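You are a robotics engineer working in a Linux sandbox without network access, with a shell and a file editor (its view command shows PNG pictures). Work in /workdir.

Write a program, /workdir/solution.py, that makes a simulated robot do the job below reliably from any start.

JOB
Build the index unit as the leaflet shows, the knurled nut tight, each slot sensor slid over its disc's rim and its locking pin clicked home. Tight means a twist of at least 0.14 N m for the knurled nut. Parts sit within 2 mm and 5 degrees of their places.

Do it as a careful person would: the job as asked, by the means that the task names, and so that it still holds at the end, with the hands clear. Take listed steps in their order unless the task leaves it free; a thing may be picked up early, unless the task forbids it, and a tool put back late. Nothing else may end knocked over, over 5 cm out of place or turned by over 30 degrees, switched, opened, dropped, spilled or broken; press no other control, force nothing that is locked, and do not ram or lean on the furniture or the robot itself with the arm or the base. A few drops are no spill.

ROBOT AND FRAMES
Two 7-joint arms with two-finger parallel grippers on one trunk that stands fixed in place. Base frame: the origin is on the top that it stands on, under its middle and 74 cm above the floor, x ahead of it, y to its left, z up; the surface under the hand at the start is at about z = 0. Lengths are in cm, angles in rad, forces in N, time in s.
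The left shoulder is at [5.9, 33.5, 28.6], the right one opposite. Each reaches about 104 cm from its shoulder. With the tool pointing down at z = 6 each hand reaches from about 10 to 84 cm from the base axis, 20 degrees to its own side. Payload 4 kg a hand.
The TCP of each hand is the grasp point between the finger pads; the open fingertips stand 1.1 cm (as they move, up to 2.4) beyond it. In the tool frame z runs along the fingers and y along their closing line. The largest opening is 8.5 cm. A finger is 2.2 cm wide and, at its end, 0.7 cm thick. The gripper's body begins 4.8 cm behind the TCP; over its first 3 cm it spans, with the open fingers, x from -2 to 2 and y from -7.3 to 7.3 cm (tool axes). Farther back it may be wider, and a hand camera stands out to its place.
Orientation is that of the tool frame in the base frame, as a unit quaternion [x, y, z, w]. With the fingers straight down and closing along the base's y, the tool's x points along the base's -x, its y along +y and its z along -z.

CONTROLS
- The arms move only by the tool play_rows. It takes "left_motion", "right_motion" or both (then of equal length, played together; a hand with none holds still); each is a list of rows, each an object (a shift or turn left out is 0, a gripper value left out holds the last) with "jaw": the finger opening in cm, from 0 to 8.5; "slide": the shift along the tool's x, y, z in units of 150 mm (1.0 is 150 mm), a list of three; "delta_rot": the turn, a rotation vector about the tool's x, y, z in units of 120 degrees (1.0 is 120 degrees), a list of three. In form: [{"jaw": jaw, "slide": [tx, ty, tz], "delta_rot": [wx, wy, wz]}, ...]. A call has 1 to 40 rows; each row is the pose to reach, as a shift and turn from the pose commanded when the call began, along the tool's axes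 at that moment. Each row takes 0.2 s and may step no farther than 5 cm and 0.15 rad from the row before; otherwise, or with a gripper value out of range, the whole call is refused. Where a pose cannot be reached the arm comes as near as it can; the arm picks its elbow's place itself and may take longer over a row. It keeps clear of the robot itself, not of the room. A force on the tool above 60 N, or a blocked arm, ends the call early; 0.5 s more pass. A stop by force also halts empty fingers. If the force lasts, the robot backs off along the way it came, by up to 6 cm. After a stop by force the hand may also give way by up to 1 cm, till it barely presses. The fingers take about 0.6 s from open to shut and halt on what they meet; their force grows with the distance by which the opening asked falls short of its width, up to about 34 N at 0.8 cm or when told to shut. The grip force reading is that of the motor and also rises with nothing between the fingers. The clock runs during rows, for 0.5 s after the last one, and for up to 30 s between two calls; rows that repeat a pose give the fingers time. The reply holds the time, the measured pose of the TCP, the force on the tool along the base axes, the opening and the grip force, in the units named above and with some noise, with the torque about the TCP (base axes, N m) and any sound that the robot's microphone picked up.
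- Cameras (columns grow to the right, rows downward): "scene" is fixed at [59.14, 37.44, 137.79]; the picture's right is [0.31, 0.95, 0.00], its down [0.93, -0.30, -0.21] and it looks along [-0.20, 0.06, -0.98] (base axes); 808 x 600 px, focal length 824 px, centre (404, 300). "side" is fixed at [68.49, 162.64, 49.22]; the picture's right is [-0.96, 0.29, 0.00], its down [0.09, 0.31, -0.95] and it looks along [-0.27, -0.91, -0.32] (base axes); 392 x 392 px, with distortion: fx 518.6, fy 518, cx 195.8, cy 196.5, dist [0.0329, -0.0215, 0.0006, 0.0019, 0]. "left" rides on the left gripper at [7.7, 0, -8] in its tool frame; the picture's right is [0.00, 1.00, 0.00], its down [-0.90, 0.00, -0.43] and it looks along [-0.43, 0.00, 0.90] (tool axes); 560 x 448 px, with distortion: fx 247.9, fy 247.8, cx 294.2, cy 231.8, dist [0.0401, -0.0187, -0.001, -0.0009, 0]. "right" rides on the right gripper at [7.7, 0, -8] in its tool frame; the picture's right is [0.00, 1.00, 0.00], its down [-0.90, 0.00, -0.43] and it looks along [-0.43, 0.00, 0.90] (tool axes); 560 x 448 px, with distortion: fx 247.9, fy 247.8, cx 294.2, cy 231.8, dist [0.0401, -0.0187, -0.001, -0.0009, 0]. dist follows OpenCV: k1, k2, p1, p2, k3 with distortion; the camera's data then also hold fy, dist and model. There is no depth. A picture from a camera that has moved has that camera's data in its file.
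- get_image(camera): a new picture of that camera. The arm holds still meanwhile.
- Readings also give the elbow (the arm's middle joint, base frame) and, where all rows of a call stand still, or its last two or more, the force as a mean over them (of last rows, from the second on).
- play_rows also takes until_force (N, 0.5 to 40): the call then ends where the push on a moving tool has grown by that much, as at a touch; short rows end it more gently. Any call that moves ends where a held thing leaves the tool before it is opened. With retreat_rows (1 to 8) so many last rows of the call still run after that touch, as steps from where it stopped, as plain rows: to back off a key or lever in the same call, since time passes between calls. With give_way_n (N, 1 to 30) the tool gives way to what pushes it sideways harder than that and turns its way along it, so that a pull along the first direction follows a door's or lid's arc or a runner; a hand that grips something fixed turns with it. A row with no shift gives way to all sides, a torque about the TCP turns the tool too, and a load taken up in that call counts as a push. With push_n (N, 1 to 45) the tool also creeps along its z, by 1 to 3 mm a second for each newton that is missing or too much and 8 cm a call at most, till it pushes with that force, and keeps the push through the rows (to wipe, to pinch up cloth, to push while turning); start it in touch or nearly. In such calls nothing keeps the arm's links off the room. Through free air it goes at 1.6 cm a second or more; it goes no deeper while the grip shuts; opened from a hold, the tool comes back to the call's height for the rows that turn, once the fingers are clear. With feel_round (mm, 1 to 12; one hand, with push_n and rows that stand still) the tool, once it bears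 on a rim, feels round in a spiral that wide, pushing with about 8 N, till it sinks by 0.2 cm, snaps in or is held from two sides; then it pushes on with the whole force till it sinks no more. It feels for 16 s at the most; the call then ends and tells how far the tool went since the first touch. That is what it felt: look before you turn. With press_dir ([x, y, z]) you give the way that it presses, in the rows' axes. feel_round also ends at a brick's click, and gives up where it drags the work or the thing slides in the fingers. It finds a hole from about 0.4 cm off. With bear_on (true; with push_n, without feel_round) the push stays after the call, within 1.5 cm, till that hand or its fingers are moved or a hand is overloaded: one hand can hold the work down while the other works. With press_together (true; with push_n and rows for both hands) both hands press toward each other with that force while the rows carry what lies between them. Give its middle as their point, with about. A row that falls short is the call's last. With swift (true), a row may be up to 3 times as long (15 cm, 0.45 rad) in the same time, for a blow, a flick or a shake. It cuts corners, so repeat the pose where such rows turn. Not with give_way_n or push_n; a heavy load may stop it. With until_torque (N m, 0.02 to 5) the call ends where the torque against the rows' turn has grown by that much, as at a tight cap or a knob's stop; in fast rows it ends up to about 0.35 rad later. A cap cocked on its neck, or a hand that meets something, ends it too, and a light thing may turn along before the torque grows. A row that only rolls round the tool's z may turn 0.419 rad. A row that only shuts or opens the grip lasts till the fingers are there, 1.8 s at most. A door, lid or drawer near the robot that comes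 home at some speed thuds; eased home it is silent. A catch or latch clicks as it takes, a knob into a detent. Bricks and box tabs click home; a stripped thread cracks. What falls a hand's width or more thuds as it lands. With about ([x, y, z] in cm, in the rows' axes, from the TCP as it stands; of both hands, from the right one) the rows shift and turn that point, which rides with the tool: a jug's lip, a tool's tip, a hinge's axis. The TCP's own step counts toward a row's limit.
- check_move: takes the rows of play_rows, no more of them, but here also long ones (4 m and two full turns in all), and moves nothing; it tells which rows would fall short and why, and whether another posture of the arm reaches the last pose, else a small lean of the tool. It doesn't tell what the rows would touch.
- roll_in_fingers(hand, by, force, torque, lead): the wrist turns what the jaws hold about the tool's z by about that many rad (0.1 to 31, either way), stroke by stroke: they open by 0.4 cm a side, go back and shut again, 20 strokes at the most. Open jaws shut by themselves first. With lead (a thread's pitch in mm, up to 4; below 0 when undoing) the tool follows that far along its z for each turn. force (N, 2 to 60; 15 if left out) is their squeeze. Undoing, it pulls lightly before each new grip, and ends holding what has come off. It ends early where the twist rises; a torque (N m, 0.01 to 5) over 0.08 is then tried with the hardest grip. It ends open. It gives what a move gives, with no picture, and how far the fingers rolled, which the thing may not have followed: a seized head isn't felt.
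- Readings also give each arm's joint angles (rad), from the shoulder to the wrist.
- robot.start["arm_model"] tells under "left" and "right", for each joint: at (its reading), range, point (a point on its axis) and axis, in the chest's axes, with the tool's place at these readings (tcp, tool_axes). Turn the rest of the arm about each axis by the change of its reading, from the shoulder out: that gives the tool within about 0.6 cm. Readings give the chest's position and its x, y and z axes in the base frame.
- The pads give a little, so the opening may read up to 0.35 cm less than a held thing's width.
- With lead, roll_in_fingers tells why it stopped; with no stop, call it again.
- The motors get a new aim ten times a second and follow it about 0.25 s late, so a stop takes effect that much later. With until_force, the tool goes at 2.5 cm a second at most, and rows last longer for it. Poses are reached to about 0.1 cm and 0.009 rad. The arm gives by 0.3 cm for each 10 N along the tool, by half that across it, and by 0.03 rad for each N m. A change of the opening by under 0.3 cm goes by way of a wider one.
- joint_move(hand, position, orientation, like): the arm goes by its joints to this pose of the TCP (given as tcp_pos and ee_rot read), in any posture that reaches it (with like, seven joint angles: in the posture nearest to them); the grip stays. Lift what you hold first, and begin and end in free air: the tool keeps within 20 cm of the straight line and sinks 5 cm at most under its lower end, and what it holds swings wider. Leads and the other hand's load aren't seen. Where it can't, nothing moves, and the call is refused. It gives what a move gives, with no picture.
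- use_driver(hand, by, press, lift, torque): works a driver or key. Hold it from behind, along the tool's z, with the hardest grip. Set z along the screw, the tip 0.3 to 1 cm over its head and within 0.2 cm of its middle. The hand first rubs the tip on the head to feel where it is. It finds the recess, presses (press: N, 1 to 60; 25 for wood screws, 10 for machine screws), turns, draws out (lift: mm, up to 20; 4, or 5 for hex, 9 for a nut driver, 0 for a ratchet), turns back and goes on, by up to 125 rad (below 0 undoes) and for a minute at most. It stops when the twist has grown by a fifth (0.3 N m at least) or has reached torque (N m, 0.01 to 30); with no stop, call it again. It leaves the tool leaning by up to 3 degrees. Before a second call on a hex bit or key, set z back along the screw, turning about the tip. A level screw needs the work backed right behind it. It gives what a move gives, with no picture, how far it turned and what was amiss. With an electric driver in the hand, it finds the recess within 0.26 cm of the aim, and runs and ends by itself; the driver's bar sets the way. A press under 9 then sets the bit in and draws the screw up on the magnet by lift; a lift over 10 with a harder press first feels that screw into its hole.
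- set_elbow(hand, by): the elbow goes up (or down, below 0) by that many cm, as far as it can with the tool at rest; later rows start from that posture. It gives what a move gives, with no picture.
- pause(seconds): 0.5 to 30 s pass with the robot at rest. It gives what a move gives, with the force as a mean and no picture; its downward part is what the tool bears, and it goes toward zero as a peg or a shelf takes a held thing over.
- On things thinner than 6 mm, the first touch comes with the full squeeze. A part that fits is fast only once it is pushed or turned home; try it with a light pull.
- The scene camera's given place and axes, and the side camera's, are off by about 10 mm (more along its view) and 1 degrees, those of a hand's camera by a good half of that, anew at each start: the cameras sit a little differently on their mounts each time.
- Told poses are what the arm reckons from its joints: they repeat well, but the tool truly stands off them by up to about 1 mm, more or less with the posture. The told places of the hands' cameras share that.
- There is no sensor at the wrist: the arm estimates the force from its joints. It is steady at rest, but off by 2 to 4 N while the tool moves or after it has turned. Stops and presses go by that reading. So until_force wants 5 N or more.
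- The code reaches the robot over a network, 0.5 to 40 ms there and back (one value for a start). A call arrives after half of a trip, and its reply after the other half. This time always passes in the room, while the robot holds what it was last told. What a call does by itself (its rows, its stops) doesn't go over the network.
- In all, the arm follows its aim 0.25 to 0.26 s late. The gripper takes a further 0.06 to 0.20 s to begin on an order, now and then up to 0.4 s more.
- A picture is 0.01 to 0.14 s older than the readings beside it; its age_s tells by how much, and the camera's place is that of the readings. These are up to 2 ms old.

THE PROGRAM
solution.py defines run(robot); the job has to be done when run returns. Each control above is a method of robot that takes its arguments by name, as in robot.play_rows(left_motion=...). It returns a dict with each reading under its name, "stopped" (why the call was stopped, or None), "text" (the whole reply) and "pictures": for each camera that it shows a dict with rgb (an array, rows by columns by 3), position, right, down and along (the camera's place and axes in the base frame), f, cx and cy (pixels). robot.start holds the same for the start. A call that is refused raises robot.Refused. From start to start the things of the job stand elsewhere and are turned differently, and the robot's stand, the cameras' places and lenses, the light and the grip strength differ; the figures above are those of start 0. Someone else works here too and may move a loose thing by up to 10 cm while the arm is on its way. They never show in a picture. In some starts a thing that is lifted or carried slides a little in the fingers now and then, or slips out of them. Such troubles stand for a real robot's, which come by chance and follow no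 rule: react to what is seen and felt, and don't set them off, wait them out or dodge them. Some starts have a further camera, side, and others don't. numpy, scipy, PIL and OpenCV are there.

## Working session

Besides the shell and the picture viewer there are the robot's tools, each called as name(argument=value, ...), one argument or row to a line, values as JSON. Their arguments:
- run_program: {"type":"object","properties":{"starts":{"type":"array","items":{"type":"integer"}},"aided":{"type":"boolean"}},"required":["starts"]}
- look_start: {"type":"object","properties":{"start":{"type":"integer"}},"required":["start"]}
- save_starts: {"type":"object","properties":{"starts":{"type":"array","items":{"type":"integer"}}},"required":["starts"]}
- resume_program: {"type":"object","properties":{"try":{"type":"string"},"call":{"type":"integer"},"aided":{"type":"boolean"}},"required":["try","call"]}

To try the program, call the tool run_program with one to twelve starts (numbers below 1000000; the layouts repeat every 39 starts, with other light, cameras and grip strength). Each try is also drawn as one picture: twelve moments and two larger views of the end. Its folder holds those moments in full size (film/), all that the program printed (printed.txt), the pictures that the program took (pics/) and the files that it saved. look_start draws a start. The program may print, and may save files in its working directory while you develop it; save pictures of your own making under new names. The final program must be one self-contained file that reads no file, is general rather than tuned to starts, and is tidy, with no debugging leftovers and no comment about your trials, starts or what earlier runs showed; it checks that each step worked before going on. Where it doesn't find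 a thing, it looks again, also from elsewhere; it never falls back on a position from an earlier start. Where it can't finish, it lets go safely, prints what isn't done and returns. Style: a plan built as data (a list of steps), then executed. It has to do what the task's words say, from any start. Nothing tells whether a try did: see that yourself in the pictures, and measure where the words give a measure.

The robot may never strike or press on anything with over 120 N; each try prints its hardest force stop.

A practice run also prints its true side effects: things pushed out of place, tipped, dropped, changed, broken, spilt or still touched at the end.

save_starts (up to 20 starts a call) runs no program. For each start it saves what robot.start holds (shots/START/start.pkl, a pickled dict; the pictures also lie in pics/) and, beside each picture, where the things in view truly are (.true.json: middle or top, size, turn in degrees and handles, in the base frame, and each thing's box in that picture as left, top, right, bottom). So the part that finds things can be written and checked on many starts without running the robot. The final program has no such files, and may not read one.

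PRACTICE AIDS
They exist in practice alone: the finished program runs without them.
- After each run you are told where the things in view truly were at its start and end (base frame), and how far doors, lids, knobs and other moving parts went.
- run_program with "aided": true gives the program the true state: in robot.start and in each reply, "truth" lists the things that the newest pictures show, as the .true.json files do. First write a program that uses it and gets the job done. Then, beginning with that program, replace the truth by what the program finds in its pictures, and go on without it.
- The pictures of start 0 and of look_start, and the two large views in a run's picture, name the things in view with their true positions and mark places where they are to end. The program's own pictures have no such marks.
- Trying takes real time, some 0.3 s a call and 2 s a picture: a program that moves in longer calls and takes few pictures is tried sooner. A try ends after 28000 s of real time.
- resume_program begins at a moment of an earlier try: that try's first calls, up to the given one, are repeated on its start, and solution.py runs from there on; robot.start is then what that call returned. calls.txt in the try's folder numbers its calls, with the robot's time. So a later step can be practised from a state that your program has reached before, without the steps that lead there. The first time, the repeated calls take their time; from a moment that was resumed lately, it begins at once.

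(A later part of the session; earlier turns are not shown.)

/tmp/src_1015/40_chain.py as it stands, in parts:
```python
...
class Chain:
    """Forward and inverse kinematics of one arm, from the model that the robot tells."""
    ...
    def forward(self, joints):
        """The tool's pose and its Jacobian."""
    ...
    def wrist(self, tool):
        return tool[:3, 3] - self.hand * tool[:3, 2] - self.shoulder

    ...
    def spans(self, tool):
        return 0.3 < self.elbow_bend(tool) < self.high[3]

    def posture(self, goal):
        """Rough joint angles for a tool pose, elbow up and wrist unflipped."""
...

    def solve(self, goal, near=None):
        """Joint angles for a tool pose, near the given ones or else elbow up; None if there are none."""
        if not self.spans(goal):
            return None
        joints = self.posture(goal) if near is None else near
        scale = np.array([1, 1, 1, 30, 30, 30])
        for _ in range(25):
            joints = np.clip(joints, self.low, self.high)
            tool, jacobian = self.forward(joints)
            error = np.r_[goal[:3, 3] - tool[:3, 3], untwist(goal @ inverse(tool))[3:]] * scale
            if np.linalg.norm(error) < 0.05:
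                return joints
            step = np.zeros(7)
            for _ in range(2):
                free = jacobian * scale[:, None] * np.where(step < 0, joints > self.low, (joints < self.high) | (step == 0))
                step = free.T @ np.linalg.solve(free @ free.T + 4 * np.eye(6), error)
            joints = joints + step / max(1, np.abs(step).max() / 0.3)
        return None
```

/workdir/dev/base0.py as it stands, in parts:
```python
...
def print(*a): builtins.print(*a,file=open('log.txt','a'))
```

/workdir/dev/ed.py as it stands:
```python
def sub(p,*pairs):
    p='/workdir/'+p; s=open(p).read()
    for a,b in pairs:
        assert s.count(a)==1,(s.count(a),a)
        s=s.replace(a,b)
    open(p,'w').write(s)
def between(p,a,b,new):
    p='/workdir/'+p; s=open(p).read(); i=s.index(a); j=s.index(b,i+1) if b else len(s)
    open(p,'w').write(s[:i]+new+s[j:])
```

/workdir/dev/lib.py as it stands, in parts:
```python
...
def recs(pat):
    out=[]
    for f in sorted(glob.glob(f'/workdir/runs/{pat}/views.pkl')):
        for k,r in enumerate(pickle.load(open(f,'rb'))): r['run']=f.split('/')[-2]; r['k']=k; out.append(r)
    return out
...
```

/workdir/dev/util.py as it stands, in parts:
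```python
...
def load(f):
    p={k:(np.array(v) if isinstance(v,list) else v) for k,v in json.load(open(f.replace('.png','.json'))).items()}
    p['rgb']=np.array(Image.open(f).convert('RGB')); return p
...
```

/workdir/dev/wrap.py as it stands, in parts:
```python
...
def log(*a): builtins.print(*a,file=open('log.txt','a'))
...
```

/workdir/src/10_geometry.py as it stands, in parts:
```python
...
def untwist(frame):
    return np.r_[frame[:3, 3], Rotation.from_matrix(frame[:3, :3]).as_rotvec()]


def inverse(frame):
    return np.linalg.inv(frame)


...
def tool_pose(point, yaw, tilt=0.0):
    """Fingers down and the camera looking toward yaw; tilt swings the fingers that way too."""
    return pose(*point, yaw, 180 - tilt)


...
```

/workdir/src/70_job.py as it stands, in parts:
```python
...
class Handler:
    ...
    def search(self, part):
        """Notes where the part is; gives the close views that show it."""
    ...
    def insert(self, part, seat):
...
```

run_program(
  starts=[7,17,29,31,37,8,2,14],
  aided=true,
)

```text
start 7: the program ran to its end; ended at 1598 s after 689 calls; force stops 0; side effects: none; picture: runs/047_start7/film.png
truly, at the start (base frame, cm): ball bearing middle [21.0, 32.1, 0.8], turned -47.0 degrees; index shaft middle [41.0, 34.5, 4.1], turned 121.0 degrees; timing pulley middle [39.7, 27.5, 0.9], turned -132.0 degrees; slotted disc middle [38.8, 42.9, 0.6], turned 130.0 degrees; spacer ring middle [34.7, 55.6, 0.5], turned -175.0 degrees; home disc middle [30.2, 49.1, 0.6], turned -123.0 degrees; short slot sensor middle [-0.3, 24.9, 2.8], turned -61.0 degrees; tall slot sensor middle [10.2, 22.5, 3.9], turned -159.0 degrees; knurled nut middle [46.6, 31.1, 0.7], turned 143.0 degrees; locking pin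 middle [5.7, 11.3, 1.8], turned -71.0 degrees; locking pin middle [19.1, 41.5, 1.8], turned -130.0 degrees; index unit leaflet middle [37.0, 3.1, 13.3], turned -139.0 degrees; shaft board middle [18.0, 8.1, 1.1], turned -135.0 degrees
truly, at the end (base frame, cm): ball bearing middle [29.0, 26.2, 2.5], turned -91.0 degrees; index shaft middle [29.0, 26.2, 5.9], turned -137.0 degrees; timing pulley middle [29.1, 26.2, 5.0], turned -137.0 degrees; slotted disc middle [29.0, 26.2, 6.5], turned -138.0 degrees; spacer ring middle [29.0, 26.1, 7.5], turned -25.0 degrees; home disc middle [29.0, 26.1, 8.6], turned -137.0 degrees; short slot sensor middle [25.6, 22.8, 4.0], turned -134.0 degrees; tall slot sensor middle [32.3, 29.5, 5.1], turned 44.0 degrees; knurled nut middle [29.0, 26.2, 9.9], turned 35.0 degrees; locking pin middle [33.3, 30.5, 2.2], turned 50.0 degrees; locking pin middle [24.7, 21.9, 2.2], turned 80.0 degrees; index unit leaflet middle [37.0, 3.1, 13.3], turned -139.0 degrees; shaft board middle [18.0, 8.1, 1.1], turned -135.0 degrees
The index unit is built.

start 17: the program ran to its end; ended at 343 s after 116 calls; force stops 0; side effects: none; picture: runs/047_start17/film.png
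truly, at the start (base frame, cm): ball bearing middle [27.2, 47.3, 0.8], turned -104.0 degrees; index shaft middle [2.7, 24.9, 4.1], turned -15.0 degrees; timing pulley middle [20.0, 32.8, 0.9], turned -4.0 degrees; slotted disc middle [32.4, 57.5, 0.6], turned 105.0 degrees; spacer ring middle [24.3, 37.5, 0.5], turned 105.0 degrees; home disc middle [46.0, 36.9, 0.6], turned -119.0 degrees; short slot sensor middle [3.4, 10.1, 2.8], turned 87.0 degrees; tall slot sensor middle [7.1, 18.6, 3.9], turned 139.0 degrees; knurled nut middle [37.4, 51.8, 0.7], turned 25.0 degrees; locking pin middle [26.3, 34.1, 1.8], turned -126.0 degrees; locking pin middle [24.8, 13.2, 1.8], turned -126.0 degrees; index unit leaflet middle [43.3, 6.0, 13.3], turned -141.0 degrees; shaft board middle [18.0, 8.1, 1.1], turned -135.0 degrees
truly, at the end (base frame, cm): ball bearing middle [29.0, 26.1, 2.5], turned -148.0 degrees; index shaft middle [29.0, 26.1, 5.9], turned 104.0 degrees; timing pulley middle [20.0, 32.8, 0.9], turned -4.0 degrees; slotted disc middle [32.4, 57.5, 0.6], turned 105.0 degrees; spacer ring middle [24.3, 37.5, 0.5], turned 105.0 degrees; home disc middle [46.0, 36.9, 0.6], turned -119.0 degrees; short slot sensor middle [3.4, 10.1, 2.8], turned 87.0 degrees; tall slot sensor middle [7.1, 18.6, 3.9], turned 139.0 degrees; knurled nut middle [37.4, 51.8, 0.7], turned 25.0 degrees; locking pin middle [26.3, 34.1, 1.8], turned -126.0 degrees; locking pin middle [24.8, 13.2, 1.8], turned -126.0 degrees; shaft board middle [18.0, 8.1, 1.1], turned -135.0 degrees; index unit leaflet middle [43.3, 6.0, 13.3], turned -141.0 degrees
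Stopped, since there is no free way. Not done: put the pulley on the shaft; put the slotted disc on the shaft; put the spacer on the shaft; put the home disc on the shaft; set the nut on the thread; run the nut down; tighten the nut; turn the notch toward the stripe; slide the short sensor in; slide the tall sensor in; pin the short sensor; pin the tall sensor; check the notch; check the unit; take the hand away

start 29: the program ran to its end; ended at 1178 s after 577 calls; force stops 0; side effects: none; picture: runs/047_start29/film.png
truly, at the start (base frame, cm): ball bearing middle [29.5, 56.5, 0.8], turned 120.0 degrees; index shaft middle [27.6, 48.9, 4.1], turned -118.0 degrees; timing pulley middle [18.3, 31.5, 0.9], turned 12.0 degrees; slotted disc middle [41.5, 29.2, 0.6], turned -162.0 degrees; spacer ring middle [46.8, 44.9, 0.5], turned 119.0 degrees; home disc middle [28.1, 39.4, 0.6], turned 45.0 degrees; short slot sensor middle [2.7, 23.3, 2.8], turned 124.0 degrees; tall slot sensor middle [14.9, 20.0, 3.9], turned 134.0 degrees; knurled nut middle [33.7, 42.4, 0.7], turned 16.0 degrees; locking pin middle [8.8, 19.6, 1.8], turned 172.0 degrees; locking pin middle [32.6, 1.4, 1.8], turned 91.0 degrees; index unit leaflet middle [56.6, 18.6, 13.3], turned -136.0 degrees; shaft board middle [25.1, 15.2, 1.1], turned -135.0 degrees
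truly, at the end (base frame, cm): ball bearing middle [36.1, 33.2, 2.5], turned 64.0 degrees; index shaft middle [36.1, 33.2, 5.9], turned -135.0 degrees; timing pulley middle [36.1, 33.2, 5.0], turned -135.0 degrees; slotted disc middle [36.1, 33.2, 6.5], turned -135.0 degrees; spacer ring middle [36.1, 33.3, 7.5], turned 104.0 degrees; home disc middle [36.1, 33.2, 8.6], turned -135.0 degrees; short slot sensor middle [32.7, 29.9, 4.0], turned -134.0 degrees; tall slot sensor middle [39.4, 36.6, 5.1], turned 45.0 degrees; knurled nut middle [36.1, 33.2, 9.9], turned -180.0 degrees; locking pin middle [31.8, 28.9, 2.2], turned 98.0 degrees; locking pin middle [40.4, 37.6, 2.2], turned -133.0 degrees; index unit leaflet middle [56.6, 18.6, 13.3], turned -136.0 degrees; shaft board middle [25.1, 15.2, 1.1], turned -135.0 degrees
The index unit is built.

start 31: the program ran to its end; ended at 1288 s after 643 calls; force stops 0; side effects: none; picture: runs/047_start31/film.png
truly, at the start (base frame, cm): ball bearing middle [50.2, 58.6, 0.8], turned -143.0 degrees; index shaft middle [18.4, 40.4, 4.1], turned -41.0 degrees; timing pulley middle [65.1, 51.2, 0.9], turned 147.0 degrees; slotted disc middle [48.1, 67.8, 0.6], turned 4.0 degrees; spacer ring middle [55.1, 63.5, 0.5], turned -142.0 degrees; home disc middle [58.7, 71.0, 0.6], turned 22.0 degrees; short slot sensor middle [35.5, 43.8, 2.8], turned 111.0 degrees; tall slot sensor middle [39.7, 63.1, 3.9], turned -147.0 degrees; knurled nut middle [37.0, 57.2, 0.7], turned -55.0 degrees; locking pin middle [33.6, 18.9, 1.8], turned -35.0 degrees; locking pin middle [60.9, 46.6, 0.7], turned 43.0 degrees; index unit leaflet middle [61.2, 26.9, 13.3], turned -136.0 degrees; shaft board middle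 [39.2, 29.4, 1.1], turned -135.0 degrees
truly, at the end (base frame, cm): ball bearing middle [50.2, 47.4, 2.5], turned -129.0 degrees; index shaft middle [50.2, 47.4, 5.9], turned -135.0 degrees; timing pulley middle [50.2, 47.4, 5.0], turned -133.0 degrees; slotted disc middle [50.2, 47.4, 6.5], turned -135.0 degrees; spacer ring middle [50.2, 47.4, 7.5], turned 87.0 degrees; home disc middle [50.2, 47.4, 8.6], turned -135.0 degrees; short slot sensor middle [46.8, 44.1, 4.0], turned -135.0 degrees; tall slot sensor middle [53.5, 50.7, 5.1], turned 45.0 degrees; knurled nut middle [50.2, 47.4, 9.9], turned -40.0 degrees; locking pin middle [45.9, 43.1, 2.2], turned 55.0 degrees; locking pin middle [54.5, 51.7, 2.2], turned -76.0 degrees; index unit leaflet middle [61.2, 26.9, 13.3], turned -136.0 degrees; shaft board middle [39.2, 29.4, 1.1], turned -135.0 degrees
The index unit is built.

start 37: the program ran to its end; ended at 1189 s after 593 calls; force stops 0; side effects: none; picture: runs/047_start37/film.png
truly, at the start (base frame, cm): ball bearing middle [34.6, 43.5, 0.8], turned 92.0 degrees; index shaft middle [23.0, 25.8, 4.1], turned -93.0 degrees; timing pulley middle [29.1, 37.1, 0.9], turned -81.0 degrees; slotted disc middle [26.7, 49.3, 0.6], turned -15.0 degrees; spacer ring middle [44.4, 31.4, 0.5], turned -16.0 degrees; home disc middle [47.9, 45.9, 0.6], turned 27.0 degrees; short slot sensor middle [28.9, 1.8, 2.8], turned -161.0 degrees; tall slot sensor middle [17.4, 39.8, 3.9], turned 142.0 degrees; knurled nut middle [37.8, 48.2, 0.7], turned 35.0 degrees; locking pin middle [23.2, 3.1, 1.8], turned 2.0 degrees; locking pin middle [2.2, 22.0, 1.8], turned -61.0 degrees; index unit leaflet middle [54.3, 18.3, 13.3], turned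 -142.0 degrees; shaft board middle [25.1, 15.2, 1.1], turned -135.0 degrees
truly, at the end (base frame, cm): ball bearing middle [36.1, 33.2, 2.5], turned 64.0 degrees; index shaft middle [36.1, 33.2, 5.9], turned -137.0 degrees; timing pulley middle [36.1, 33.2, 5.0], turned -137.0 degrees; slotted disc middle [36.1, 33.2, 6.5], turned -137.0 degrees; spacer ring middle [36.1, 33.2, 7.5], turned -42.0 degrees; home disc middle [36.1, 33.2, 8.6], turned -137.0 degrees; short slot sensor middle [32.7, 29.9, 4.0], turned -135.0 degrees; tall slot sensor middle [39.4, 36.6, 5.1], turned 45.0 degrees; knurled nut middle [36.1, 33.2, 9.9], turned 88.0 degrees; locking pin middle [40.4, 37.6, 2.2], turned 107.0 degrees; locking pin middle [31.7, 28.9, 2.2], turned -136.0 degrees; index unit leaflet middle [54.3, 18.3, 13.3], turned -142.0 degrees; shaft board middle [25.1, 15.2, 1.1], turned -135.0 degrees
The index unit is built.

start 8: the program ran to its end; ended at 1066 s after 545 calls; force stops 0; side effects: none; picture: runs/047_start8/film.png
truly, at the start (base frame, cm): ball bearing middle [19.4, 38.4, 0.8], turned 98.0 degrees; index shaft middle [6.3, 18.9, 4.1], turned 29.0 degrees; timing pulley middle [43.5, 47.3, 0.9], turned 86.0 degrees; slotted disc middle [29.3, 56.2, 0.6], turned 146.0 degrees; spacer ring middle [35.7, 62.7, 0.5], turned 158.0 degrees; home disc middle [54.6, 42.0, 0.6], turned -151.0 degrees; short slot sensor middle [43.6, 55.4, 2.8], turned -56.0 degrees; tall slot sensor middle [20.9, 31.4, 3.9], turned 43.0 degrees; knurled nut middle [35.5, 50.0, 0.7], turned 7.0 degrees; locking pin middle [34.8, 22.3, 1.8], turned 101.0 degrees; locking pin middle [38.8, 24.0, 1.8], turned 135.0 degrees; index unit leaflet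 middle [51.7, 16.0, 13.3], turned -131.0 degrees; shaft board middle [25.1, 15.2, 1.1], turned -135.0 degrees
truly, at the end (base frame, cm): ball bearing middle [36.0, 33.2, 2.5], turned 44.0 degrees; index shaft middle [36.0, 33.2, 5.9], turned -136.0 degrees; timing pulley middle [36.0, 33.2, 5.0], turned -135.0 degrees; slotted disc middle [36.0, 33.2, 6.5], turned -136.0 degrees; spacer ring middle [36.0, 33.3, 7.5], turned -110.0 degrees; home disc middle [36.1, 33.2, 8.6], turned -135.0 degrees; short slot sensor middle [32.7, 29.9, 4.0], turned -135.0 degrees; tall slot sensor middle [39.4, 36.6, 5.1], turned 45.0 degrees; knurled nut middle [36.0, 33.2, 9.9], turned -107.0 degrees; locking pin middle [31.7, 28.9, 2.2], turned 161.0 degrees; locking pin middle [40.4, 37.6, 2.2], turned -75.0 degrees; index unit leaflet middle [51.7, 16.0, 13.3], turned -131.0 degrees; shaft board middle [25.1, 15.2, 1.1], turned -135.0 degrees
The index unit is built.

start 2: the program ran to its end; ended at 1359 s after 628 calls; force stops 0; side effects: none; picture: runs/047_start2/film.png
truly, at the start (base frame, cm): ball bearing middle [65.5, 50.8, 0.8], turned -15.0 degrees; index shaft middle [52.1, 43.1, 4.1], turned -179.0 degrees; timing pulley middle [48.0, 54.8, 0.9], turned -64.0 degrees; slotted disc middle [31.5, 43.2, 0.6], turned 170.0 degrees; spacer ring middle [55.4, 53.9, 0.5], turned 97.0 degrees; home disc middle [28.2, 54.5, 0.6], turned -90.0 degrees; short slot sensor middle [20.3, 21.5, 2.8], turned -15.0 degrees; tall slot sensor middle [26.7, 33.6, 3.9], turned 32.0 degrees; knurled nut middle [43.9, 60.8, 0.7], turned 89.0 degrees; locking pin middle [26.9, 11.0, 1.8], turned 14.0 degrees; locking pin middle [22.2, 35.1, 1.8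], turned 167.0 degrees; index unit leaflet middle [57.1, 22.7, 13.3], turned -136.0 degrees; shaft board middle [32.2, 22.3, 1.1], turned -135.0 degrees
truly, at the end (base frame, cm): ball bearing middle [43.1, 40.3, 2.5], turned -28.0 degrees; index shaft middle [43.1, 40.3, 5.9], turned -135.0 degrees; timing pulley middle [43.1, 40.3, 5.0], turned -135.0 degrees; slotted disc middle [43.1, 40.3, 6.5], turned -137.0 degrees; spacer ring middle [43.1, 40.3, 7.5], turned 110.0 degrees; home disc middle [43.1, 40.3, 8.6], turned -135.0 degrees; short slot sensor middle [39.8, 37.0, 4.0], turned -135.0 degrees; tall slot sensor middle [46.5, 43.6, 5.1], turned 45.0 degrees; knurled nut middle [43.1, 40.3, 9.9], turned -138.0 degrees; locking pin middle [47.4, 44.6, 2.2], turned 104.0 degrees; locking pin middle [38.8, 36.0, 2.2], turned 32.0 degrees; index unit leaflet middle [57.1, 22.7, 13.3], turned -136.0 degrees; shaft board middle [32.2, 22.3, 1.1], turned -135.0 degrees
The index unit is built.

start 14: the program ran to its end; ended at 1194 s after 593 calls; force stops 0; side effects: none; picture: runs/047_start14/film.png
truly, at the start (base frame, cm): ball bearing middle [57.8, 53.2, 0.8], turned 16.0 degrees; index shaft middle [17.9, 42.7, 4.1], turned 80.0 degrees; timing pulley middle [34.0, 59.3, 0.9], turned -93.0 degrees; slotted disc middle [38.9, 67.1, 0.6], turned -12.0 degrees; spacer ring middle [68.5, 48.3, 0.5], turned -99.0 degrees; home disc middle [37.0, 46.8, 0.6], turned 23.0 degrees; short slot sensor middle [30.2, 52.3, 2.8], turned 78.0 degrees; tall slot sensor middle [25.0, 31.5, 3.9], turned 23.0 degrees; knurled nut middle [45.3, 56.8, 0.7], turned -83.0 degrees; locking pin middle [39.4, 55.0, 1.8], turned 78.0 degrees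; locking pin middle [31.7, 31.2, 1.8], turned -126.0 degrees; index unit leaflet middle [55.6, 22.3, 13.3], turned -134.0 degrees; shaft board middle [32.2, 22.3, 1.1], turned -135.0 degrees
truly, at the end (base frame, cm): ball bearing middle [43.2, 40.3, 2.5], turned -6.0 degrees; index shaft middle [43.2, 40.3, 5.9], turned -134.0 degrees; timing pulley middle [43.2, 40.3, 5.0], turned -134.0 degrees; slotted disc middle [43.2, 40.3, 6.5], turned -134.0 degrees; spacer ring middle [43.2, 40.3, 7.5], turned 18.0 degrees; home disc middle [43.2, 40.3, 8.6], turned -134.0 degrees; short slot sensor middle [39.8, 36.9, 4.0], turned -136.0 degrees; tall slot sensor middle [46.5, 43.7, 5.1], turned 44.0 degrees; knurled nut middle [43.2, 40.3, 9.9], turned 154.0 degrees; locking pin middle [38.8, 36.0, 2.2], turned 93.0 degrees; locking pin middle [47.4, 44.6, 2.2], turned -82.0 degrees; index unit leaflet middle [55.6, 22.3, 13.3], turned -134.0 degrees; shaft board middle [32.2, 22.3, 1.1], turned -135.0 degrees
The index unit is built.
```

```bash
cd /workdir; cp -r src /tmp/src_047; sed -n '/STEP fit pulley/,$p' runs/047_start17/log.txt | sed -E 's/  */ /g; s/err \[[^]]*\]//; s/TRUE.*//' | cut -c1-400 | head -40; for s in 7 29 31 37 8 2 14; do echo "== $s $(tail -1 runs/047_start$s/log.txt)"; grep -E "TROUBLE|RELAY|OUT|SHORT" runs/047_start$s/log.txt | sed -E 's/  */ /g' | cut -c1-130; done
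```

```text
STEP fit pulley call 96 real 445
 . 97 260.1 rows [28.99 26.15 15. ] y-53 t0  F [0.2, 0.7, -5.4] -0.19 w 6.08 
 . 98 275.9 swing [22.61 34.36 15. ] y29 t-20  F [-1.3, 0.2, -5.3] -0.08 w 6.08 
 . 99 277.4 rows [22.61 34.36 6.18] y29 t-20  F [-1.5, 1.2, -5.3] 0.03 w 6.08 
 . view 31 call 100 examine
 . 101 278.5 rows [22.61 34.36 9. ] y29 t-20  F [-1.6, -0.1, -5.8] -0.12 w 6.08 
 . 102 294.6 swing [17.7 43.07 9. ] y29 t-20  F [-0.2, -1.0, -8.4] -0.21 w 6.08 
 . 103 295.6 rows [17.7 43.07 6.18] y29 t-20  F [-1.4, -1.9, -8.1] -0.14 w 6.08 
 . view 32 call 104 examine
 sightings PULLEY 0.91 [19.98 32.86 -0.01] y-2.4 l0.0 | 0.00 [0. 0. 0.] y0.0 l0.0 (0s)
 examine pulley 0.91 [19.98 32.86 -0.01] y-2.4 l0.0 (53s)
 find_turn err -1.4
 search pulley [19.98 32.86 -0.01] y-5.4 l0.0 
 plan_move [19.91 32.06 2.65] y-95 t-45 -> [29.77 26.31 6.76] y12 t-45 (2s)
 . 105 298.2 rows {'jaw': 5.4} [17.7 43.07 6.18] y29 t-20  F [-1.3, -1.7, -7.4] -0.11 w 5.47 
 . 106 299.5 rows [17.7 43.07 12. ] y29 t-20  F [1.2, -1.0, -8.6] -0.51 w 5.47 
 . 107 302.4 swing [17.95 37.21 11.53] y-34 t-33  F [-0.1, -1.4, -5.7] -0.3 w 5.47 
 . 108 304.9 swing [19.91 32.06 12. ] y-95 t-45  F [1.6, 0.2, -4.1] -0.09 w 5.47 
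 . 109 306.1 rows [19.91 32.06 6.79] y-95 t-45  F [0.3, 0.1, -3.5] 0.0 w 5.47 
 . view 33 call 110 pick
 find_turn err -1.4
 . 111 309.1 rows {'until_force': 10} [19.91 32.05 2.64] y-95 t-45  F [0.3, -0.9, -0.1] -0.03 w 5.47 
 . 112 310.2 rows {'jaw': 0.0} [19.91 32.05 2.64] y-95 t-45  F [-0.9, -1.7, 0.2] -0.13 w 4.0 
 . 113 339.8 rows {'until_force': 7} [19.91 32.05 2.63] y-95 t-45  F [0.0, 0.3, -0.1] -0.01 w 4.0 
 . 114 340.5 rows [19.96 32.06 2.61] y-95 t-45  F [0.2, 0.0, -0.1] 0.02 w 4.0 
 . 115 341.9 rows {'jaw': 5.0} [19.96 32.06 2.61] y-95 t-45  F [1.3, -0.5, 0.1] 0.1 w 4.96 
 . 116 343.4 rows [19.96 32.06 6.78] y-95 t-45  F [2.5, 1.9, 1.1] 0.06 w 4.96 
 TROUBLE there is no free way
STEP fit pulley call 116 real 595
 TROUBLE there is no free way
STEP fit pulley call 116 real 683
 TROUBLE there is no free way
STEP fit pulley call 116 real 758
 TROUBLE there is no free way
END 116 real 833
== 7 END 689 real 2138
 sightings SHORT_SENSOR 0.51 [-0.75 25.71 -0.04] y-60.9 l0.0 | 0.16 [ 0.81 23.02 -0. ] y121.3 l0.0 (4s)
 TROUBLE the arm was stopped on its way: stopped (left hand): the held thing left the tool; the commanded pose is now the measured
 TROUBLE the arm was stopped on its way: stopped (left hand): the held thing left the tool; the commanded pose is now the measured
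 sightings SHORT_SENSOR 0.66 [-0.77 25.71 -0.03] y-61.0 l0.0 | 0.19 [-0.23 24.69 -0.01] y-61.2 l0.0 (1s)
 plan_move [11.87 22.4 7.39] y-249 t32 -> [31.64 41.73 7.42] y-165 t32 RELAY (1s)
 TROUBLE the tall sensor slipped out
 plan_move [35.56 40.17 2.86] y-146 t32 -> [32.93 45.5 3.5 ] y-225 t-58 RELAY (16s)
== 29 END 576 real 1627
 sightings SHORT_SENSOR 0.45 [ 3.26 22.52 0.01] y123.7 l0.0 | 0.02 [ 4.69 24.71 0.01] y137.1 l0.0 (4s)
 sightings SHORT_SENSOR 0.56 [ 3.25 22.49 -0.04] y123.6 l0.0 | 0.08 [ 1.57 23.89 0. ] y49.0 l0.0 (0s)
 plan_move [ 2.98 21.65 5.98] y34 t32 -> [34.47 44.56 6.02] y-165 t32 RELAY (3s)
 sightings SHORT_SENSOR 0.67 [34.04 43.89 -0.02] y-75.6 l0.0 | 0.15 [34.93 41.4 0.01] y110.1 l0.0 (0s)
 sightings SHORT_SENSOR 0.65 [34.03 43.88 -0.03] y-76.0 l0.0 | 0.08 [34.89 40.91 0.02] y105.7 l0.0 (1s)
 OUT a move was refused: it found no way there; nothing moved
== 31 END 643 real 1807
 sightings SHORT_SENSOR 0.50 [35.86 42.82 -0.04] y110.8 l0.0 | 0.11 [37.56 44.18 0. ] y147.7 l0.0 (8s)
 TROUBLE the arm was stopped on its way: stopped (left hand): the held thing left the tool; the commanded pose is now the measured
 sightings SHORT_SENSOR 0.67 [35.86 42.88 -0.04] y110.6 l0.0 | 0.18 [34.95 45.33 -0. ] y-71.1 l0.0 (0s)
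 plan_move [61.73 45.62 2.79] y-47 t0 -> [51.03 61.59 3.42] y-152 t0 RELAY (46s)
== 37 END 592 real 1684
 sightings SHORT_SENSOR 0.43 [29.69 2.07 0.02] y-161.4 l0.0 | 0.04 [26.2 0.98 0. ] y15.8 l0.0 (3s)
 sightings SHORT_SENSOR 0.55 [29.7 2. -0.05] y-161.9 l0.0 | 0.09 [27.2 1.17 0.01] y23.0 l0.0 (0s)
 plan_move [18.9 39.28 7.46] y-129 t22 -> [34.57 43.4 7.44] y-165 t22 RELAY (2s)
 OUT a move was refused: it found no way there; nothing moved
== 8 END 545 real 1535
 sightings SHORT_SENSOR 0.57 [43.1 56.2 -0.02] y-56.2 l0.0 | 0.07 [44.84 53.62 0.02] y123.8 l0.0 (4s)
 sightings SHORT_SENSOR 0.72 [43.12 56.22 -0.02] y-56.5 l0.0 | 0.20 [44.56 54.06 0.01] y122.9 l0.0 (1s)
== 2 END 628 real 1887
 sightings SHORT_SENSOR 0.51 [19.38 21.72 0.01] y-13.8 l0.0 | 0.05 [20.82 23.35 0.01] y-68.8 l0.0 (3s)
 sightings SHORT_SENSOR 0.64 [19.38 21.74 -0.04] y-14.5 l0.0 | 0.06 [21.29 22.36 -0. ] y-41.1 l0.0 (1s)
 TROUBLE the arm was stopped on its way: stopped (left hand): the held thing left the tool; the commanded pose is now the measured
 sightings SHORT_SENSOR 0.08 [14.05 21.83 0. ] y144.1 l0.0 | 0.06 [14.39 22.94 0. ] y-166.0 l0.0 (0s)
 sightings SHORT_SENSOR 0.06 [14.11 22.06 0.01] y-107.5 l0.0 | 0.00 [0. 0. 0.] y0.0 l0.0 (0s)
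 sightings SHORT_SENSOR 0.06 [14.11 22.06 0.01] y-107.5 l0.0 | 0.06 [10.48 19.12 0.44] y-139.1 l75.3 (2s)
 sightings SHORT_SENSOR 0.07 [10.73 20.99 4.64] y170.8 l140.1 | 0.06 [14.11 22.06 0.01] y-107.5 l0.0 (9s)
 sightings SHORT_SENSOR 0.13 [14.98 22.27 1.23] y158.4 l20.0 | 0.13 [14.41 22.53 0.61] y161.6 l10.0 (14s)
 sightings SHORT_SENSOR 0.06 [12.06 23.29 0. ] y-28.6 l0.0 | 0.05 [10.28 19.96 0. ] y85.2 l0.0 (1s)
 sightings SHORT_SENSOR 0.48 [11.64 23.45 1.03] y-19.0 l90.0 | 0.16 [11.79 23.43 1.02] y156.4 l90.0 (4s)
 sightings SHORT_SENSOR 0.11 [11.16 20.83 0. ] y-126.2 l0.0 | 0.09 [ 9.73 19.46 -0.01] y74.1 l0.0 (1s)
 sightings SHORT_SENSOR 0.11 [11.2 20.84 -0. ] y-125.2 l0.0 | 0.08 [ 9.65 19.55 -0.03] y48.4 l0.0 (2s)
 sightings SHORT_SENSOR 0.48 [11.64 23.44 1.04] y-18.5 l90.0 | 0.22 [ 9.85 18.07 1.04] y161.7 l90.0 (5s)
 sightings SHORT_SENSOR 0.48 [11.64 23.44 1.04] y-18.5 l90.0 | 0.43 [11.6 23.47 1.21] y-18.9 l89.6 (22s)
 sightings SHORT_SENSOR 0.43 [11.59 23.47 1.21] y-18.9 l89.5 | 0.43 [11.6 23.47 1.22] y-18.9 l89.6 (25s)
 plan_move [12.12 20.3 2.68] y-199 t32 -> [46.5 55.81 3.24] y-153 t32 RELAY (10s)
 sightings SHORT_SENSOR 0.14 [45.71 55.88 -0. ] y120.6 l0.0 | 0.11 [45.4 57.48 0.01] y24.2 l0.0 (3s)
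 sightings SHORT_SENSOR 0.10 [45.74 54.52 0.01] y116.7 l0.0 | 0.10 [44.96 56.99 -0.01] y29.0 l0.0 (2s)
 sightings SHORT_SENSOR 0.56 [44.09 57.7 0.93] y29.0 l90.0 | 0.20 [46.86 52.73 0.96] y-150.9 l90.0 (7s)
 plan_move [46.71 56.18 2.81] y-241 t32 -> [39.55 52.89 3.2 ] y-195 t-58 RELAY (11s)
 sightings SHORT_SENSOR 0.61 [41.22 50.84 -0.02] y75.8 l0.0 | 0.10 [41.95 53.76 0. ] y-104.2 l0.0 (0s)
 sightings SHORT_SENSOR 0.58 [41.25 50.85 -0.04] y76.4 l0.0 | 0.06 [42.45 53.26 -0. ] y170.0 l0.0 (1s)
== 14 END 593 real 1687
 sightings SHORT_SENSOR 0.56 [29.83 51.21 0.01] y78.5 l0.0 | 0.13 [30.39 54.23 0.01] y-99.6 l0.0 (3s)
 TROUBLE the nut did not drag the braked shaft along
 sightings SHORT_SENSOR 0.62 [29.84 51.22 0.04] y78.3 l0.0 | 0.10 [30.41 54.23 0.01] y-97.4 l0.0 (1s)
```

```bash
cd /workdir && sed -n '97,104p' runs/047_start17/calls.txt | cut -c1-300; ls runs/047_start17 runs/047_start17/pics | head -20; cat > /tmp/m.py <<'E'
import sys; sys.path.insert(0,'/workdir/dev')
from lib import *
s=pickle.load(open('/workdir/shots/17/start.pkl','rb')); c=Chain(s,'left'); print(c.low,c.high)
for p,y,t in [([22.61,34.36,15],29,-20),([22.61,34.36,6.18],29,-20),([17.7,43.07,9],29,-20)]+[([19.91,32.06,z],-95,-45) for z in (2.64,6.8,9,12,15,18,21,25)]:
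    T=tool_pose(p,y,t); print(p,y,t,c.solve(T),c.posture(T),np.linalg.norm(c.wrist(T)).round(1))
R=recs('047_start17')[-1]; print(R['tool'],tool_pose([0,0,0],-95,-45))
E
python3 /tmp/m.py
```

```text
97 260.1 s play_rows
98 275.9 s joint_move
99 277.4 s play_rows
100 277.5 s get_image
101 278.5 s play_rows
102 294.6 s joint_move
103 295.6 s play_rows
104 295.6 s get_image
runs/047_start17:
calls.txt
film
film.png
log.txt
pics
printed.txt
solution.py
views.pkl

runs/047_start17/pics:
000_left.json
000_left.png
000_right.json
000_right.png
000_scene.json
000_scene.png
000_side.json
000_side.png
006_left.json
[-2.954 -2.099 -2.954  0.075 -2.954 -1.992 -2.754] [2.954 2.099 2.954 2.491 2.954 1.992 2.754]
[22.61, 34.36, 15] 29 -20 [-0.764  0.262 -0.61   2.307  0.036  0.947  2.754] [-0.246  0.205  0.     2.323  0.     0.952  2.898] 30.9
[22.61, 34.36, 6.18] 29 -20 [-0.486  0.508 -0.307  2.421  0.077  0.567  2.754] [-0.246  0.482  0.     2.43   0.     0.568  2.898] 27.5
[17.7, 43.07, 9] 29 -20 [-0.237  0.399  0.506  2.441 -0.171  0.698 -2.754] [-0.628  0.375  0.     2.427  0.     0.686 -3.027] 27.6
[19.91, 32.06, 2.64] -95 -45 [ 1.394  0.925  0.423  2.488  0.245  0.446 -2.754] [ 1.085  0.886  0.     2.477  0.     0.478 -2.743] 26.0
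[19.91, 32.06, 6.8] -95 -45 None [ 1.085  0.726  0.     2.487  0.     0.627 -2.743] 25.7
[19.91, 32.06, 9] -95 -45 None [ 1.085  0.641  0.     2.483  0.     0.716 -2.743] 25.8
[19.91, 32.06, 12] -95 -45 [ 1.42   0.551  0.454  2.481  0.343  0.814 -2.754] [ 1.085  0.525  0.     2.469  0.     0.846 -2.743] 26.2
[19.91, 32.06, 15] -95 -45 [ 1.421  0.433  0.441  2.457  0.363  0.954 -2.754] [ 1.085  0.415  0.     2.445  0.     0.98  -2.743] 27.0
[19.91, 32.06, 18] -95 -45 [ 1.408  0.322  0.407  2.422  0.378  1.099 -2.754] [ 1.085  0.313  0.     2.411  0.     1.117 -2.743] 28.1
[19.91, 32.06, 21] -95 -45 [ 1.362  0.221  0.333  2.377  0.39   1.244 -2.754] [ 1.085  0.22   0.     2.369  0.     1.251 -2.743] 29.4
[19.91, 32.06, 25] -95 -45 [ 1.15   0.113  0.079  2.302  0.398  1.431 -2.754] [ 1.085  0.115  0.     2.3    0.     1.425 -2.743] 31.6
[[ 0.065  0.996  0.062 19.89 ]
 [ 0.702 -0.09   0.707 32.09 ]
 [ 0.709 -0.002 -0.705  6.81 ]
 [ 0.     0.     0.     1.   ]] [[ 0.062  0.996  0.062  0.   ]
 [ 0.704 -0.087  0.704  0.   ]
 [ 0.707  0.    -0.707  0.   ]
 [ 0.     0.     0.     1.   ]]
```

View /workdir/runs/047_start17/film.png

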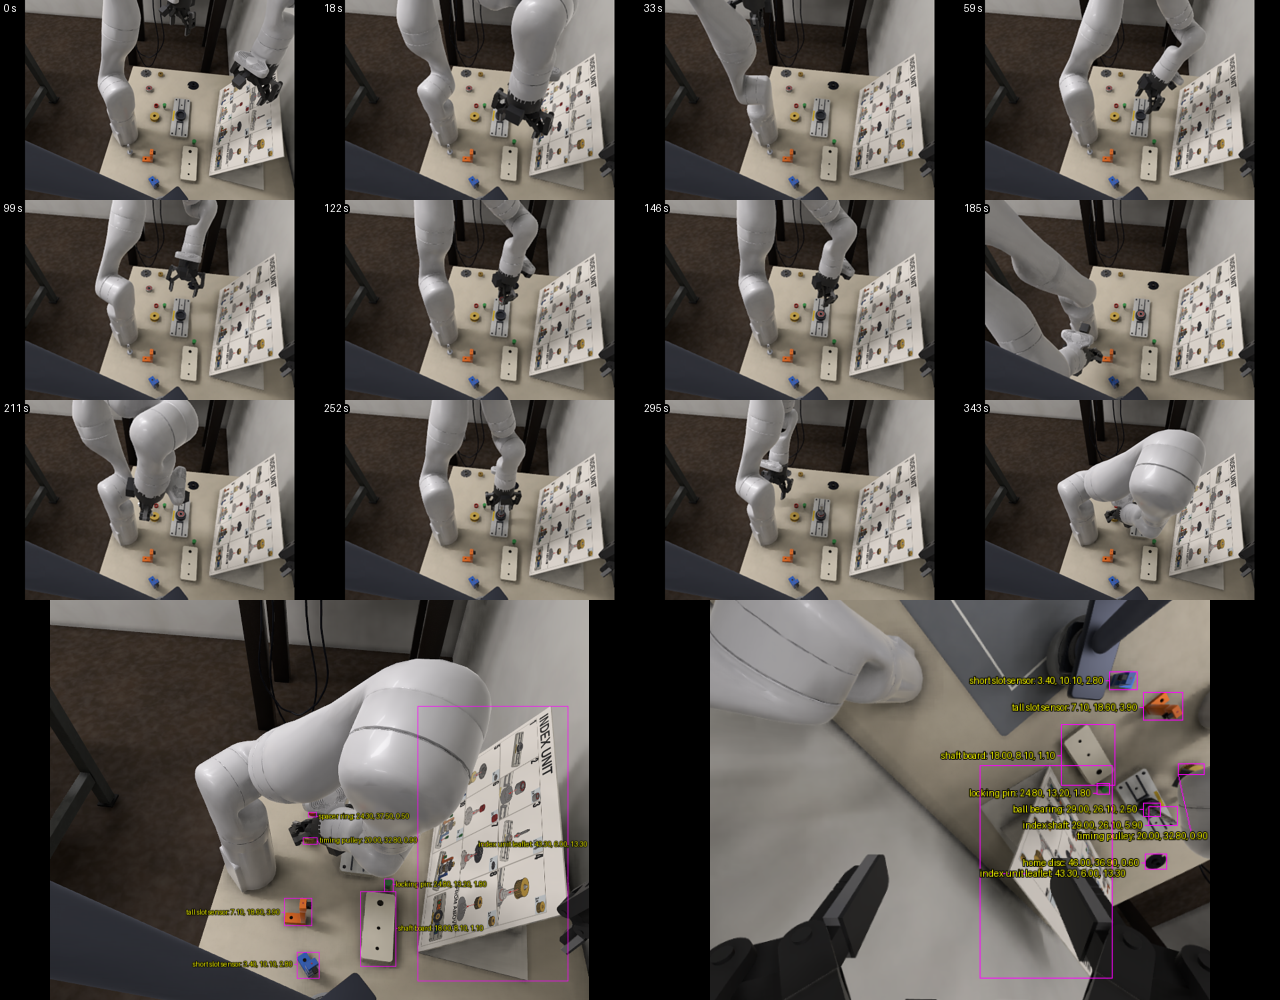

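```bash
cd /workdir && python3 - <<'E'
exec(open('dev/ed.py').read())
between('src/40_chain.py','    def solve(self',None,
'''    def solve(self, goal, near=None):
        """Joint angles for a tool pose, elbow up; None if there are none.

        Going on from the angles near, it may use up most of the margins at the limits."""
        if near is None and not self.spans(goal):
            return None
        joints, slack = (self.posture(goal), 0) if near is None else (near, 0.7 * self.LIMIT_MARGINS)
        low, high, scale = self.low - slack, self.high + slack, np.array([1, 1, 1, 30, 30, 30])
        for _ in range(25):
            joints = np.clip(joints, low, high)
            tool, jacobian = self.forward(joints)
            error = np.r_[goal[:3, 3] - tool[:3, 3], untwist(goal @ inverse(tool))[3:]] * scale
            if np.linalg.norm(error) < 0.05:
                return joints
            step, free = np.zeros(7), jacobian * scale[:, None]
            for _ in range(3):
                free = free * ~((step < 0) & (joints <= low) | (step > 0) & (joints >= high))
                step = free.T @ np.linalg.solve(free @ free.T + 4 * np.eye(6), error)
            joints = joints + step / max(1, np.abs(step).max() / 0.3)
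        return None
''')
E
python3 /tmp/m.py | cut -c1-90 | head -12; sed -n '/STEP run_nut_down/,/STEP fit short/p' runs/047_start14/log.txt | grep -v '^   \.' | sed -E 's/  */ /g'| cut -c1-150;  sed -n '/STEP tighten/,/STEP aim/p' runs/047_start14/log.txt | grep -E 'rows' | awk '{ if ($0 ~ /w 1\.[3-9]/) print }' | sed -E 's/  */ /g; s/rows \[[^]]*\]//; s/TRUE \[[^]]*\]//' | cut -c1-150
```

```text
[-2.954 -2.099 -2.954  0.075 -2.954 -1.992 -2.754] [2.954 2.099 2.954 2.491 2.954 1.992 2.
[22.61, 34.36, 15] 29 -20 [-0.764  0.262 -0.61   2.307  0.036  0.947  2.754] [-0.246  0.20
[22.61, 34.36, 6.18] 29 -20 [-0.486  0.508 -0.307  2.421  0.077  0.567  2.754] [-0.246  0.
[17.7, 43.07, 9] 29 -20 [-0.237  0.399  0.506  2.441 -0.171  0.698 -2.754] [-0.628  0.375 
[19.91, 32.06, 2.64] -95 -45 [ 1.394  0.925  0.423  2.488  0.245  0.446 -2.754] [ 1.085  0
[19.91, 32.06, 6.8] -95 -45 None [ 1.085  0.726  0.     2.487  0.     0.627 -2.743] 25.7
[19.91, 32.06, 9] -95 -45 None [ 1.085  0.641  0.     2.483  0.     0.716 -2.743] 25.8
[19.91, 32.06, 12] -95 -45 [ 1.42   0.551  0.454  2.481  0.343  0.814 -2.754] [ 1.085  0.5
[19.91, 32.06, 15] -95 -45 [ 1.421  0.433  0.441  2.457  0.363  0.954 -2.754] [ 1.085  0.4
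[19.91, 32.06, 18] -95 -45 [ 1.408  0.322  0.407  2.422  0.378  1.099 -2.754] [ 1.085  0.3
[19.91, 32.06, 21] -95 -45 [ 1.362  0.221  0.333  2.377  0.39   1.244 -2.754] [ 1.085  0.2
[19.91, 32.06, 25] -95 -45 [ 1.15   0.113  0.079  2.302  0.398  1.431 -2.754] [ 1.085  0.1
STEP run_nut_down call 208 real 704
 nut_gap 0.70 TRUE [43.1, 40.3, 10.5] y123.0 t0 z9.8 rel 34.0 index 89.0 (11s)
 nut_gap 0.01 TRUE [43.1, 40.3, 9.9] y-36.0 t0 z9.2 rel 312.0 index 12.0 (11s)
 nut_gap 0.03 TRUE [43.2, 40.3, 9.9] y178.0 t0 z9.2 rel 313.0 index -135.0 (14s)
STEP tighten_nut call 360 real 1169
 notch_angle 0.0 TRUE [43.2, 40.3, 8.6] y-135.0 t0 z8.0 (27s)
 notch_angle -3.7 TRUE [43.2, 40.3, 8.6] y-139.0 t0 z8.0 (26s)
 TROUBLE the nut did not drag the braked shaft along
STEP tighten_nut call 404 real 1263
 notch_angle -92.2 TRUE [43.2, 40.4, 8.6] y132.0 t0 z8.0 (21s)
 notch_angle 136.4 TRUE [43.2, 40.3, 8.6] y1.0 t0 z8.0 (24s)
STEP aim_notch 2 1 call 444 real 1349
 notch_angle 135.6 TRUE [43.2, 40.3, 8.6] y1.0 t0 z8.0 (25s)
 notch_angle 1.0 TRUE [43.2, 40.3, 8.6] y-134.0 t0 z8.0 (21s)
STEP fit short sensor call 478 real 1419
 . 375 742.5 rows {'jaw': 1.45} [42.98 40.3 15.47] y-39 t0 err [-0.04 -0. -0.06] F [0.2, 1.0, -0.4] -0.11 w 1.47  y178.0 t0 z9.2 rel 313.0 index -135.
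 . 376 743.4  y-39 t0 err [-0.02 0.01 -0.04] F [0.4, 0.2, -0.7] 0.09 w 1.47  y178.0 t0 z9.2 rel 313.0 index -135.0
 . 377 745.1  y-39 t0 err [ 0.04 -0. 1. ] F [-2.5, -0.2, 20.9] -0.02 w 1.5  y177.0 t1 z9.1 rel 312.0 index -135.0
 . 378 747.0  y-39 t0 err [0.13 0. 1.81] F [-6.3, -1.7, 38.4] -0.09 w 1.5  y177.0 t1 z9.1 rel 312.0 index -135.0
 . 379 747.7  y-39 t0 err [0.19 0.02 1.92] F [-6.5, -2.2, 40.6] -0.13 w 1.5  y177.0 t1 z9.1 rel 312.0 index -135.0
 . 380 749.1  y-59 t0 err [0.23 0.02 1.94] F [-8.5, -0.3, 43.2] 0.1 w 1.5  y161.0 t0 z9.1 rel 297.0 index -136.0
 . 381 750.2  y-79 t0 err [0.31 0.01 1.88] F [-0.3, 0.4, 2.6] -0.17 w 1.99 stopped in row 4 (left hand): the held t  y156.0 t0 z9.2 rel 294.0 index -1
 . 382 753.9  y-67 t0 err [ 0.04 -0.05 -0.08] F [-0.3, 0.4, 0.3] -0.18 w 1.4  y156.0 t0 z9.2 rel 294.0 index -138.0
 . 419 830.5 rows {'jaw': 1.45} [42.98 40.3 15.47] y-39 t0 err [-0.01 0.02 -0.01] F [1.6, 2.8, -4.5] 0.01 w 1.44  y66.0 t0 z9.2 rel 294.0 index 132.0
 . 420 831.5  y-39 t0 err [-0.07 -0.07 -0.05] F [2.9, 3.3, -4.1] 0.25 w 1.44  y66.0 t0 z9.2 rel 294.0 index 132.0
 . 421 833.2  y-39 t0 err [ 0.06 -0. 0.97] F [-1.3, 2.5, 17.3] 0.15 w 1.5  y66.0 t0 z9.1 rel 294.0 index 132.0
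 . 422 834.5  y-39 t0 err [0.16 0. 1.84] F [-4.5, 1.7, 34.6] 0.06 w 1.57  y66.0 t1 z9.1 rel 294.0 index 132.0
 . 423 835.2  y-39 t0 err [0.22 0.01 1.96] F [-4.5, 1.4, 36.7] 0.0 w 1.57  y66.0 t1 z9.1 rel 294.0 index 132.0
 . 424 836.4  y-59 t0 err [ 0.4 -0.09 2.01] F [1.7, 2.1, -1.9] -0.04 w 1.44 stopped in row 4 (left hand): the held t  y62.0 t0 z9.2 rel 293.0 index 12
 . 425 839.1  y-79 t0 err [ 0.44 -0.22 2.43] F [-6.5, -3.4, 51.5] 0.23 w 1.65  y38.0 t1 z9.1 rel 288.0 index 110.0
 . 426 840.4  y-99 t0 err [ 0.35 -0.23 1.93] F [-4.8, -1.9, 42.2] 0.2 w 1.61  y18.0 t1 z9.1 rel 289.0 index 89.0
 . 427 841.7  y-119 t0 err [ 0.29 -0.18 1.77] F [-6.3, -0.8, 39.4] 0.15 w 1.61  y-2.0 t2 z9.1 rel 288.0 index 70.0
 . 428 843.0  y-139 t0 err [ 0.23 -0.19 1.7 ] F [-6.1, -0.8, 38.9] 0.07 w 1.61  y-22.0 t2 z9.1 rel 288.0 index 50.0
 . 429 844.4  y-159 t0 err [ 0.22 -0.15 1.67] F [-7.4, -1.0, 39.6] 0.3 w 1.61  y-41.0 t2 z9.1 rel 289.0 index 30.0
 . 430 845.6  y-179 t0 err [ 0.18 -0.08 1.59] F [-8.9, -0.3, 37.4] 0.18 w 1.61  y-60.0 t2 z9.1 rel 289.0 index 11.0
 . 431 847.0  y-199 t0 err [ 0.13 -0.12 1.57] F [-6.8, -0.1, 37.5] 0.21 w 1.61  y-70.0 t1 z9.1 rel 289.0 index 1.0
 . 432 849.0  y-199 t0 err [-0.1 0. -1.98] F [-0.5, 0.4, -0.8] 0.0 w 1.44 stopped in row 8 (left hand): the held t  y-71.0 t0 z9.2 rel 288.0 index 1.0
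 . 433 850.9  y-199 t0 err [0.04 0.02 0.03] F [-1.4, 1.4, -0.9] -0.16 w 1.44  y-71.0 t0 z9.2 rel 288.0 index 1.0
```

```bash
cd /workdir && for s in 7 29 31 37 8 2 14; do echo "$s: $(grep '  nut_gap' runs/047_start$s/log.txt | sed -E 's/ *nut_gap (\S+).*rel (\S+).*/\1:\2/' | tr '\n' ' ') end $(grep -o 'rel [0-9.]* index' runs/047_start$s/log.txt | tail -1) notch $(grep '  notch_angle' runs/047_start$s/log.txt | awk '{printf "%s ",$2}')"; done; grep -h "lower gap" runs/047_start*/log.txt | awk '{printf "%s ",$3}'; cat runs/047_start7/printed.txt
```

```text
7: 0.68:274.0 0.02:191.0 0.01:191.0  end rel 172.0 index notch -9.5 -149.6 -148.7 -0.8 -0.8 
29: 0.68:64.0 0.01:339.0 0.03:338.0  end rel 315.0 index notch 128.5 -9.3 -9.0 -0.6 -0.7 
31: 0.66:194.0 0.00:111.0 0.02:111.0  end rel 95.0 index notch -148.2 82.0 81.9 -4.7 -0.3 -0.1 
37: 0.66:323.0 0.00:240.0 0.01:240.0  end rel 225.0 index notch 162.4 17.0 16.3 3.6 -1.9 -0.7 
8: 0.66:126.0 0.01:45.0 0.00:44.0  end rel 29.0 index notch -25.4 -168.1 -168.2 -0.6 -1.6 
2: 0.66:100.0 0.00:19.0 0.03:18.0  end rel 357.0 index notch 81.1 -64.1 -64.5 -0.1 0.1 
14: 0.70:34.0 0.01:312.0 0.03:313.0  end rel 288.0 index notch 0.0 -3.7 -92.2 136.4 135.6 1.0 1.3 
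0.05 0.31 0.04 -0.05 0.02 0.02 0.05 0.54 0.16 0.49 0.07 -0.44 -0.38 0.04 0.01 0.07 0.14 -0.02 -0.09 0.01 -0.05 -0.05 -0.21 -0.51 0.34 -0.04 0.46 0.07 -0.10 -0.05 0.02 -0.01 -0.03 -0.09 -0.05 -0.12 -0.06 -0.04 0.37 -0.01 0.36 -0.05 0.16 -0.36 -0.01 0.01 -0.01 -0.05 -0.49 -0.04 -0.03 0.35 -0.06 0.37 -0.03 0.14 -0.49 1.70 1.72 0.69 0.73 0.77 0.77 0.02 0.02 0.15 0.05 -0.07 -0.12 -0.06 0.03 0.49 0.09 0.13 0.53 0.13 0.40 0.04 0.02 0.03 -0.00 -0.02 -0.12 -0.17 0.01 0.41 0.02 -0.49 0.43 0.03 0.04 -0.02 -0.03 1.82 0.33 -0.01 0.01 -0.05 0.03 -0.05 0.44 0.05 0.45 0.04 -0.03 -0.32 The index unit is built.
```

```bash
cd /workdir && cat > dev/t28.py <<'E'
import re,glob,sys,numpy as np
for f in sorted(glob.glob(f'runs/{sys.argv[1]}/log.txt')):
    step='';free=[];press=[];prev=None;F=[];rel=[]
    for l in open(f):
        if l.startswith('STEP'): step=l.split()[1]
        m=re.search(r'rows .*\] y(-?\d+) t.* F \[([^]]*)\] (\S+) w (\S+)',l)
        if not m: continue
        y,T,w=float(m[1]),float(m[3]),float(m[4]); d=None if prev is None else (y-prev)%360; prev=y
        if step=='run_nut_down' and abs(w-2.55)<.2 and abs(d-100)<3: free.append(T)
        if step=='tighten_nut' and w<2 and 300<d<350: press.append(T); F.append(eval(m[2])); rel+=re.findall(r'rel (\d+)',l)
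    if press: print(f[5:16],'free',np.round(free,2),'press %.2f'%np.mean(press),np.mean(F,0).round(0),*rel)
E
python3 dev/t28.py '04[017]*'
```

```text
040_start13 free [] press 0.34 [-4. -1. 41.] 105 99 99 99 100 100 99 100
040_start35 free [] press 0.25 [-8. -0. 44.] 95 87 87 87 86 86 87 87
041_start2/ free [] press 0.03 [-4.  2. 35.] 61 59 54 54 54 54 54 54
041_start29 free [] press 0.06 [-3.  2. 43.] 326 325 319 319 319 319 319 319
041_start30 free [] press 0.04 [-7. -2. 43.] 1 0 0 359 355 355 355 355
041_start37 free [] press 0.19 [-4.  2. 42.] 220 220 219 219 219 219 217 218
041_start7/ free [] press -0.05 [-3.  0. 36.] 11 10 9 9 9 8 5 5
041_start8/ free [] press 0.18 [-1. -1. 42.] 29 25 24 23 23 23 23 23
047_start14 free [] press 0.12 [-5. -1. 33.] 297 294 293 288 289 288 288 289 289 289
047_start2/ free [] press 0.10 [-5.  3. 40.] 5 357 357 357 357 357 357 358
047_start29 free [] press 0.03 [-3.  5. 43.] 321 316 315 316 315 315 315 316
047_start31 free [] press 0.12 [-5. -1. 42.] 98 95 95 95 95 95 95 95
047_start37 free [] press 0.08 [-4.  1. 43.] 226 226 226 225 225 225 225 225
047_start7/ free [] press 0.04 [-4.  3. 42.] 179 174 173 171 171 171 171 171
047_start8/ free [] press 0.10 [-1. -1. 42.] 32 31 29 29 29 29 29 29
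```

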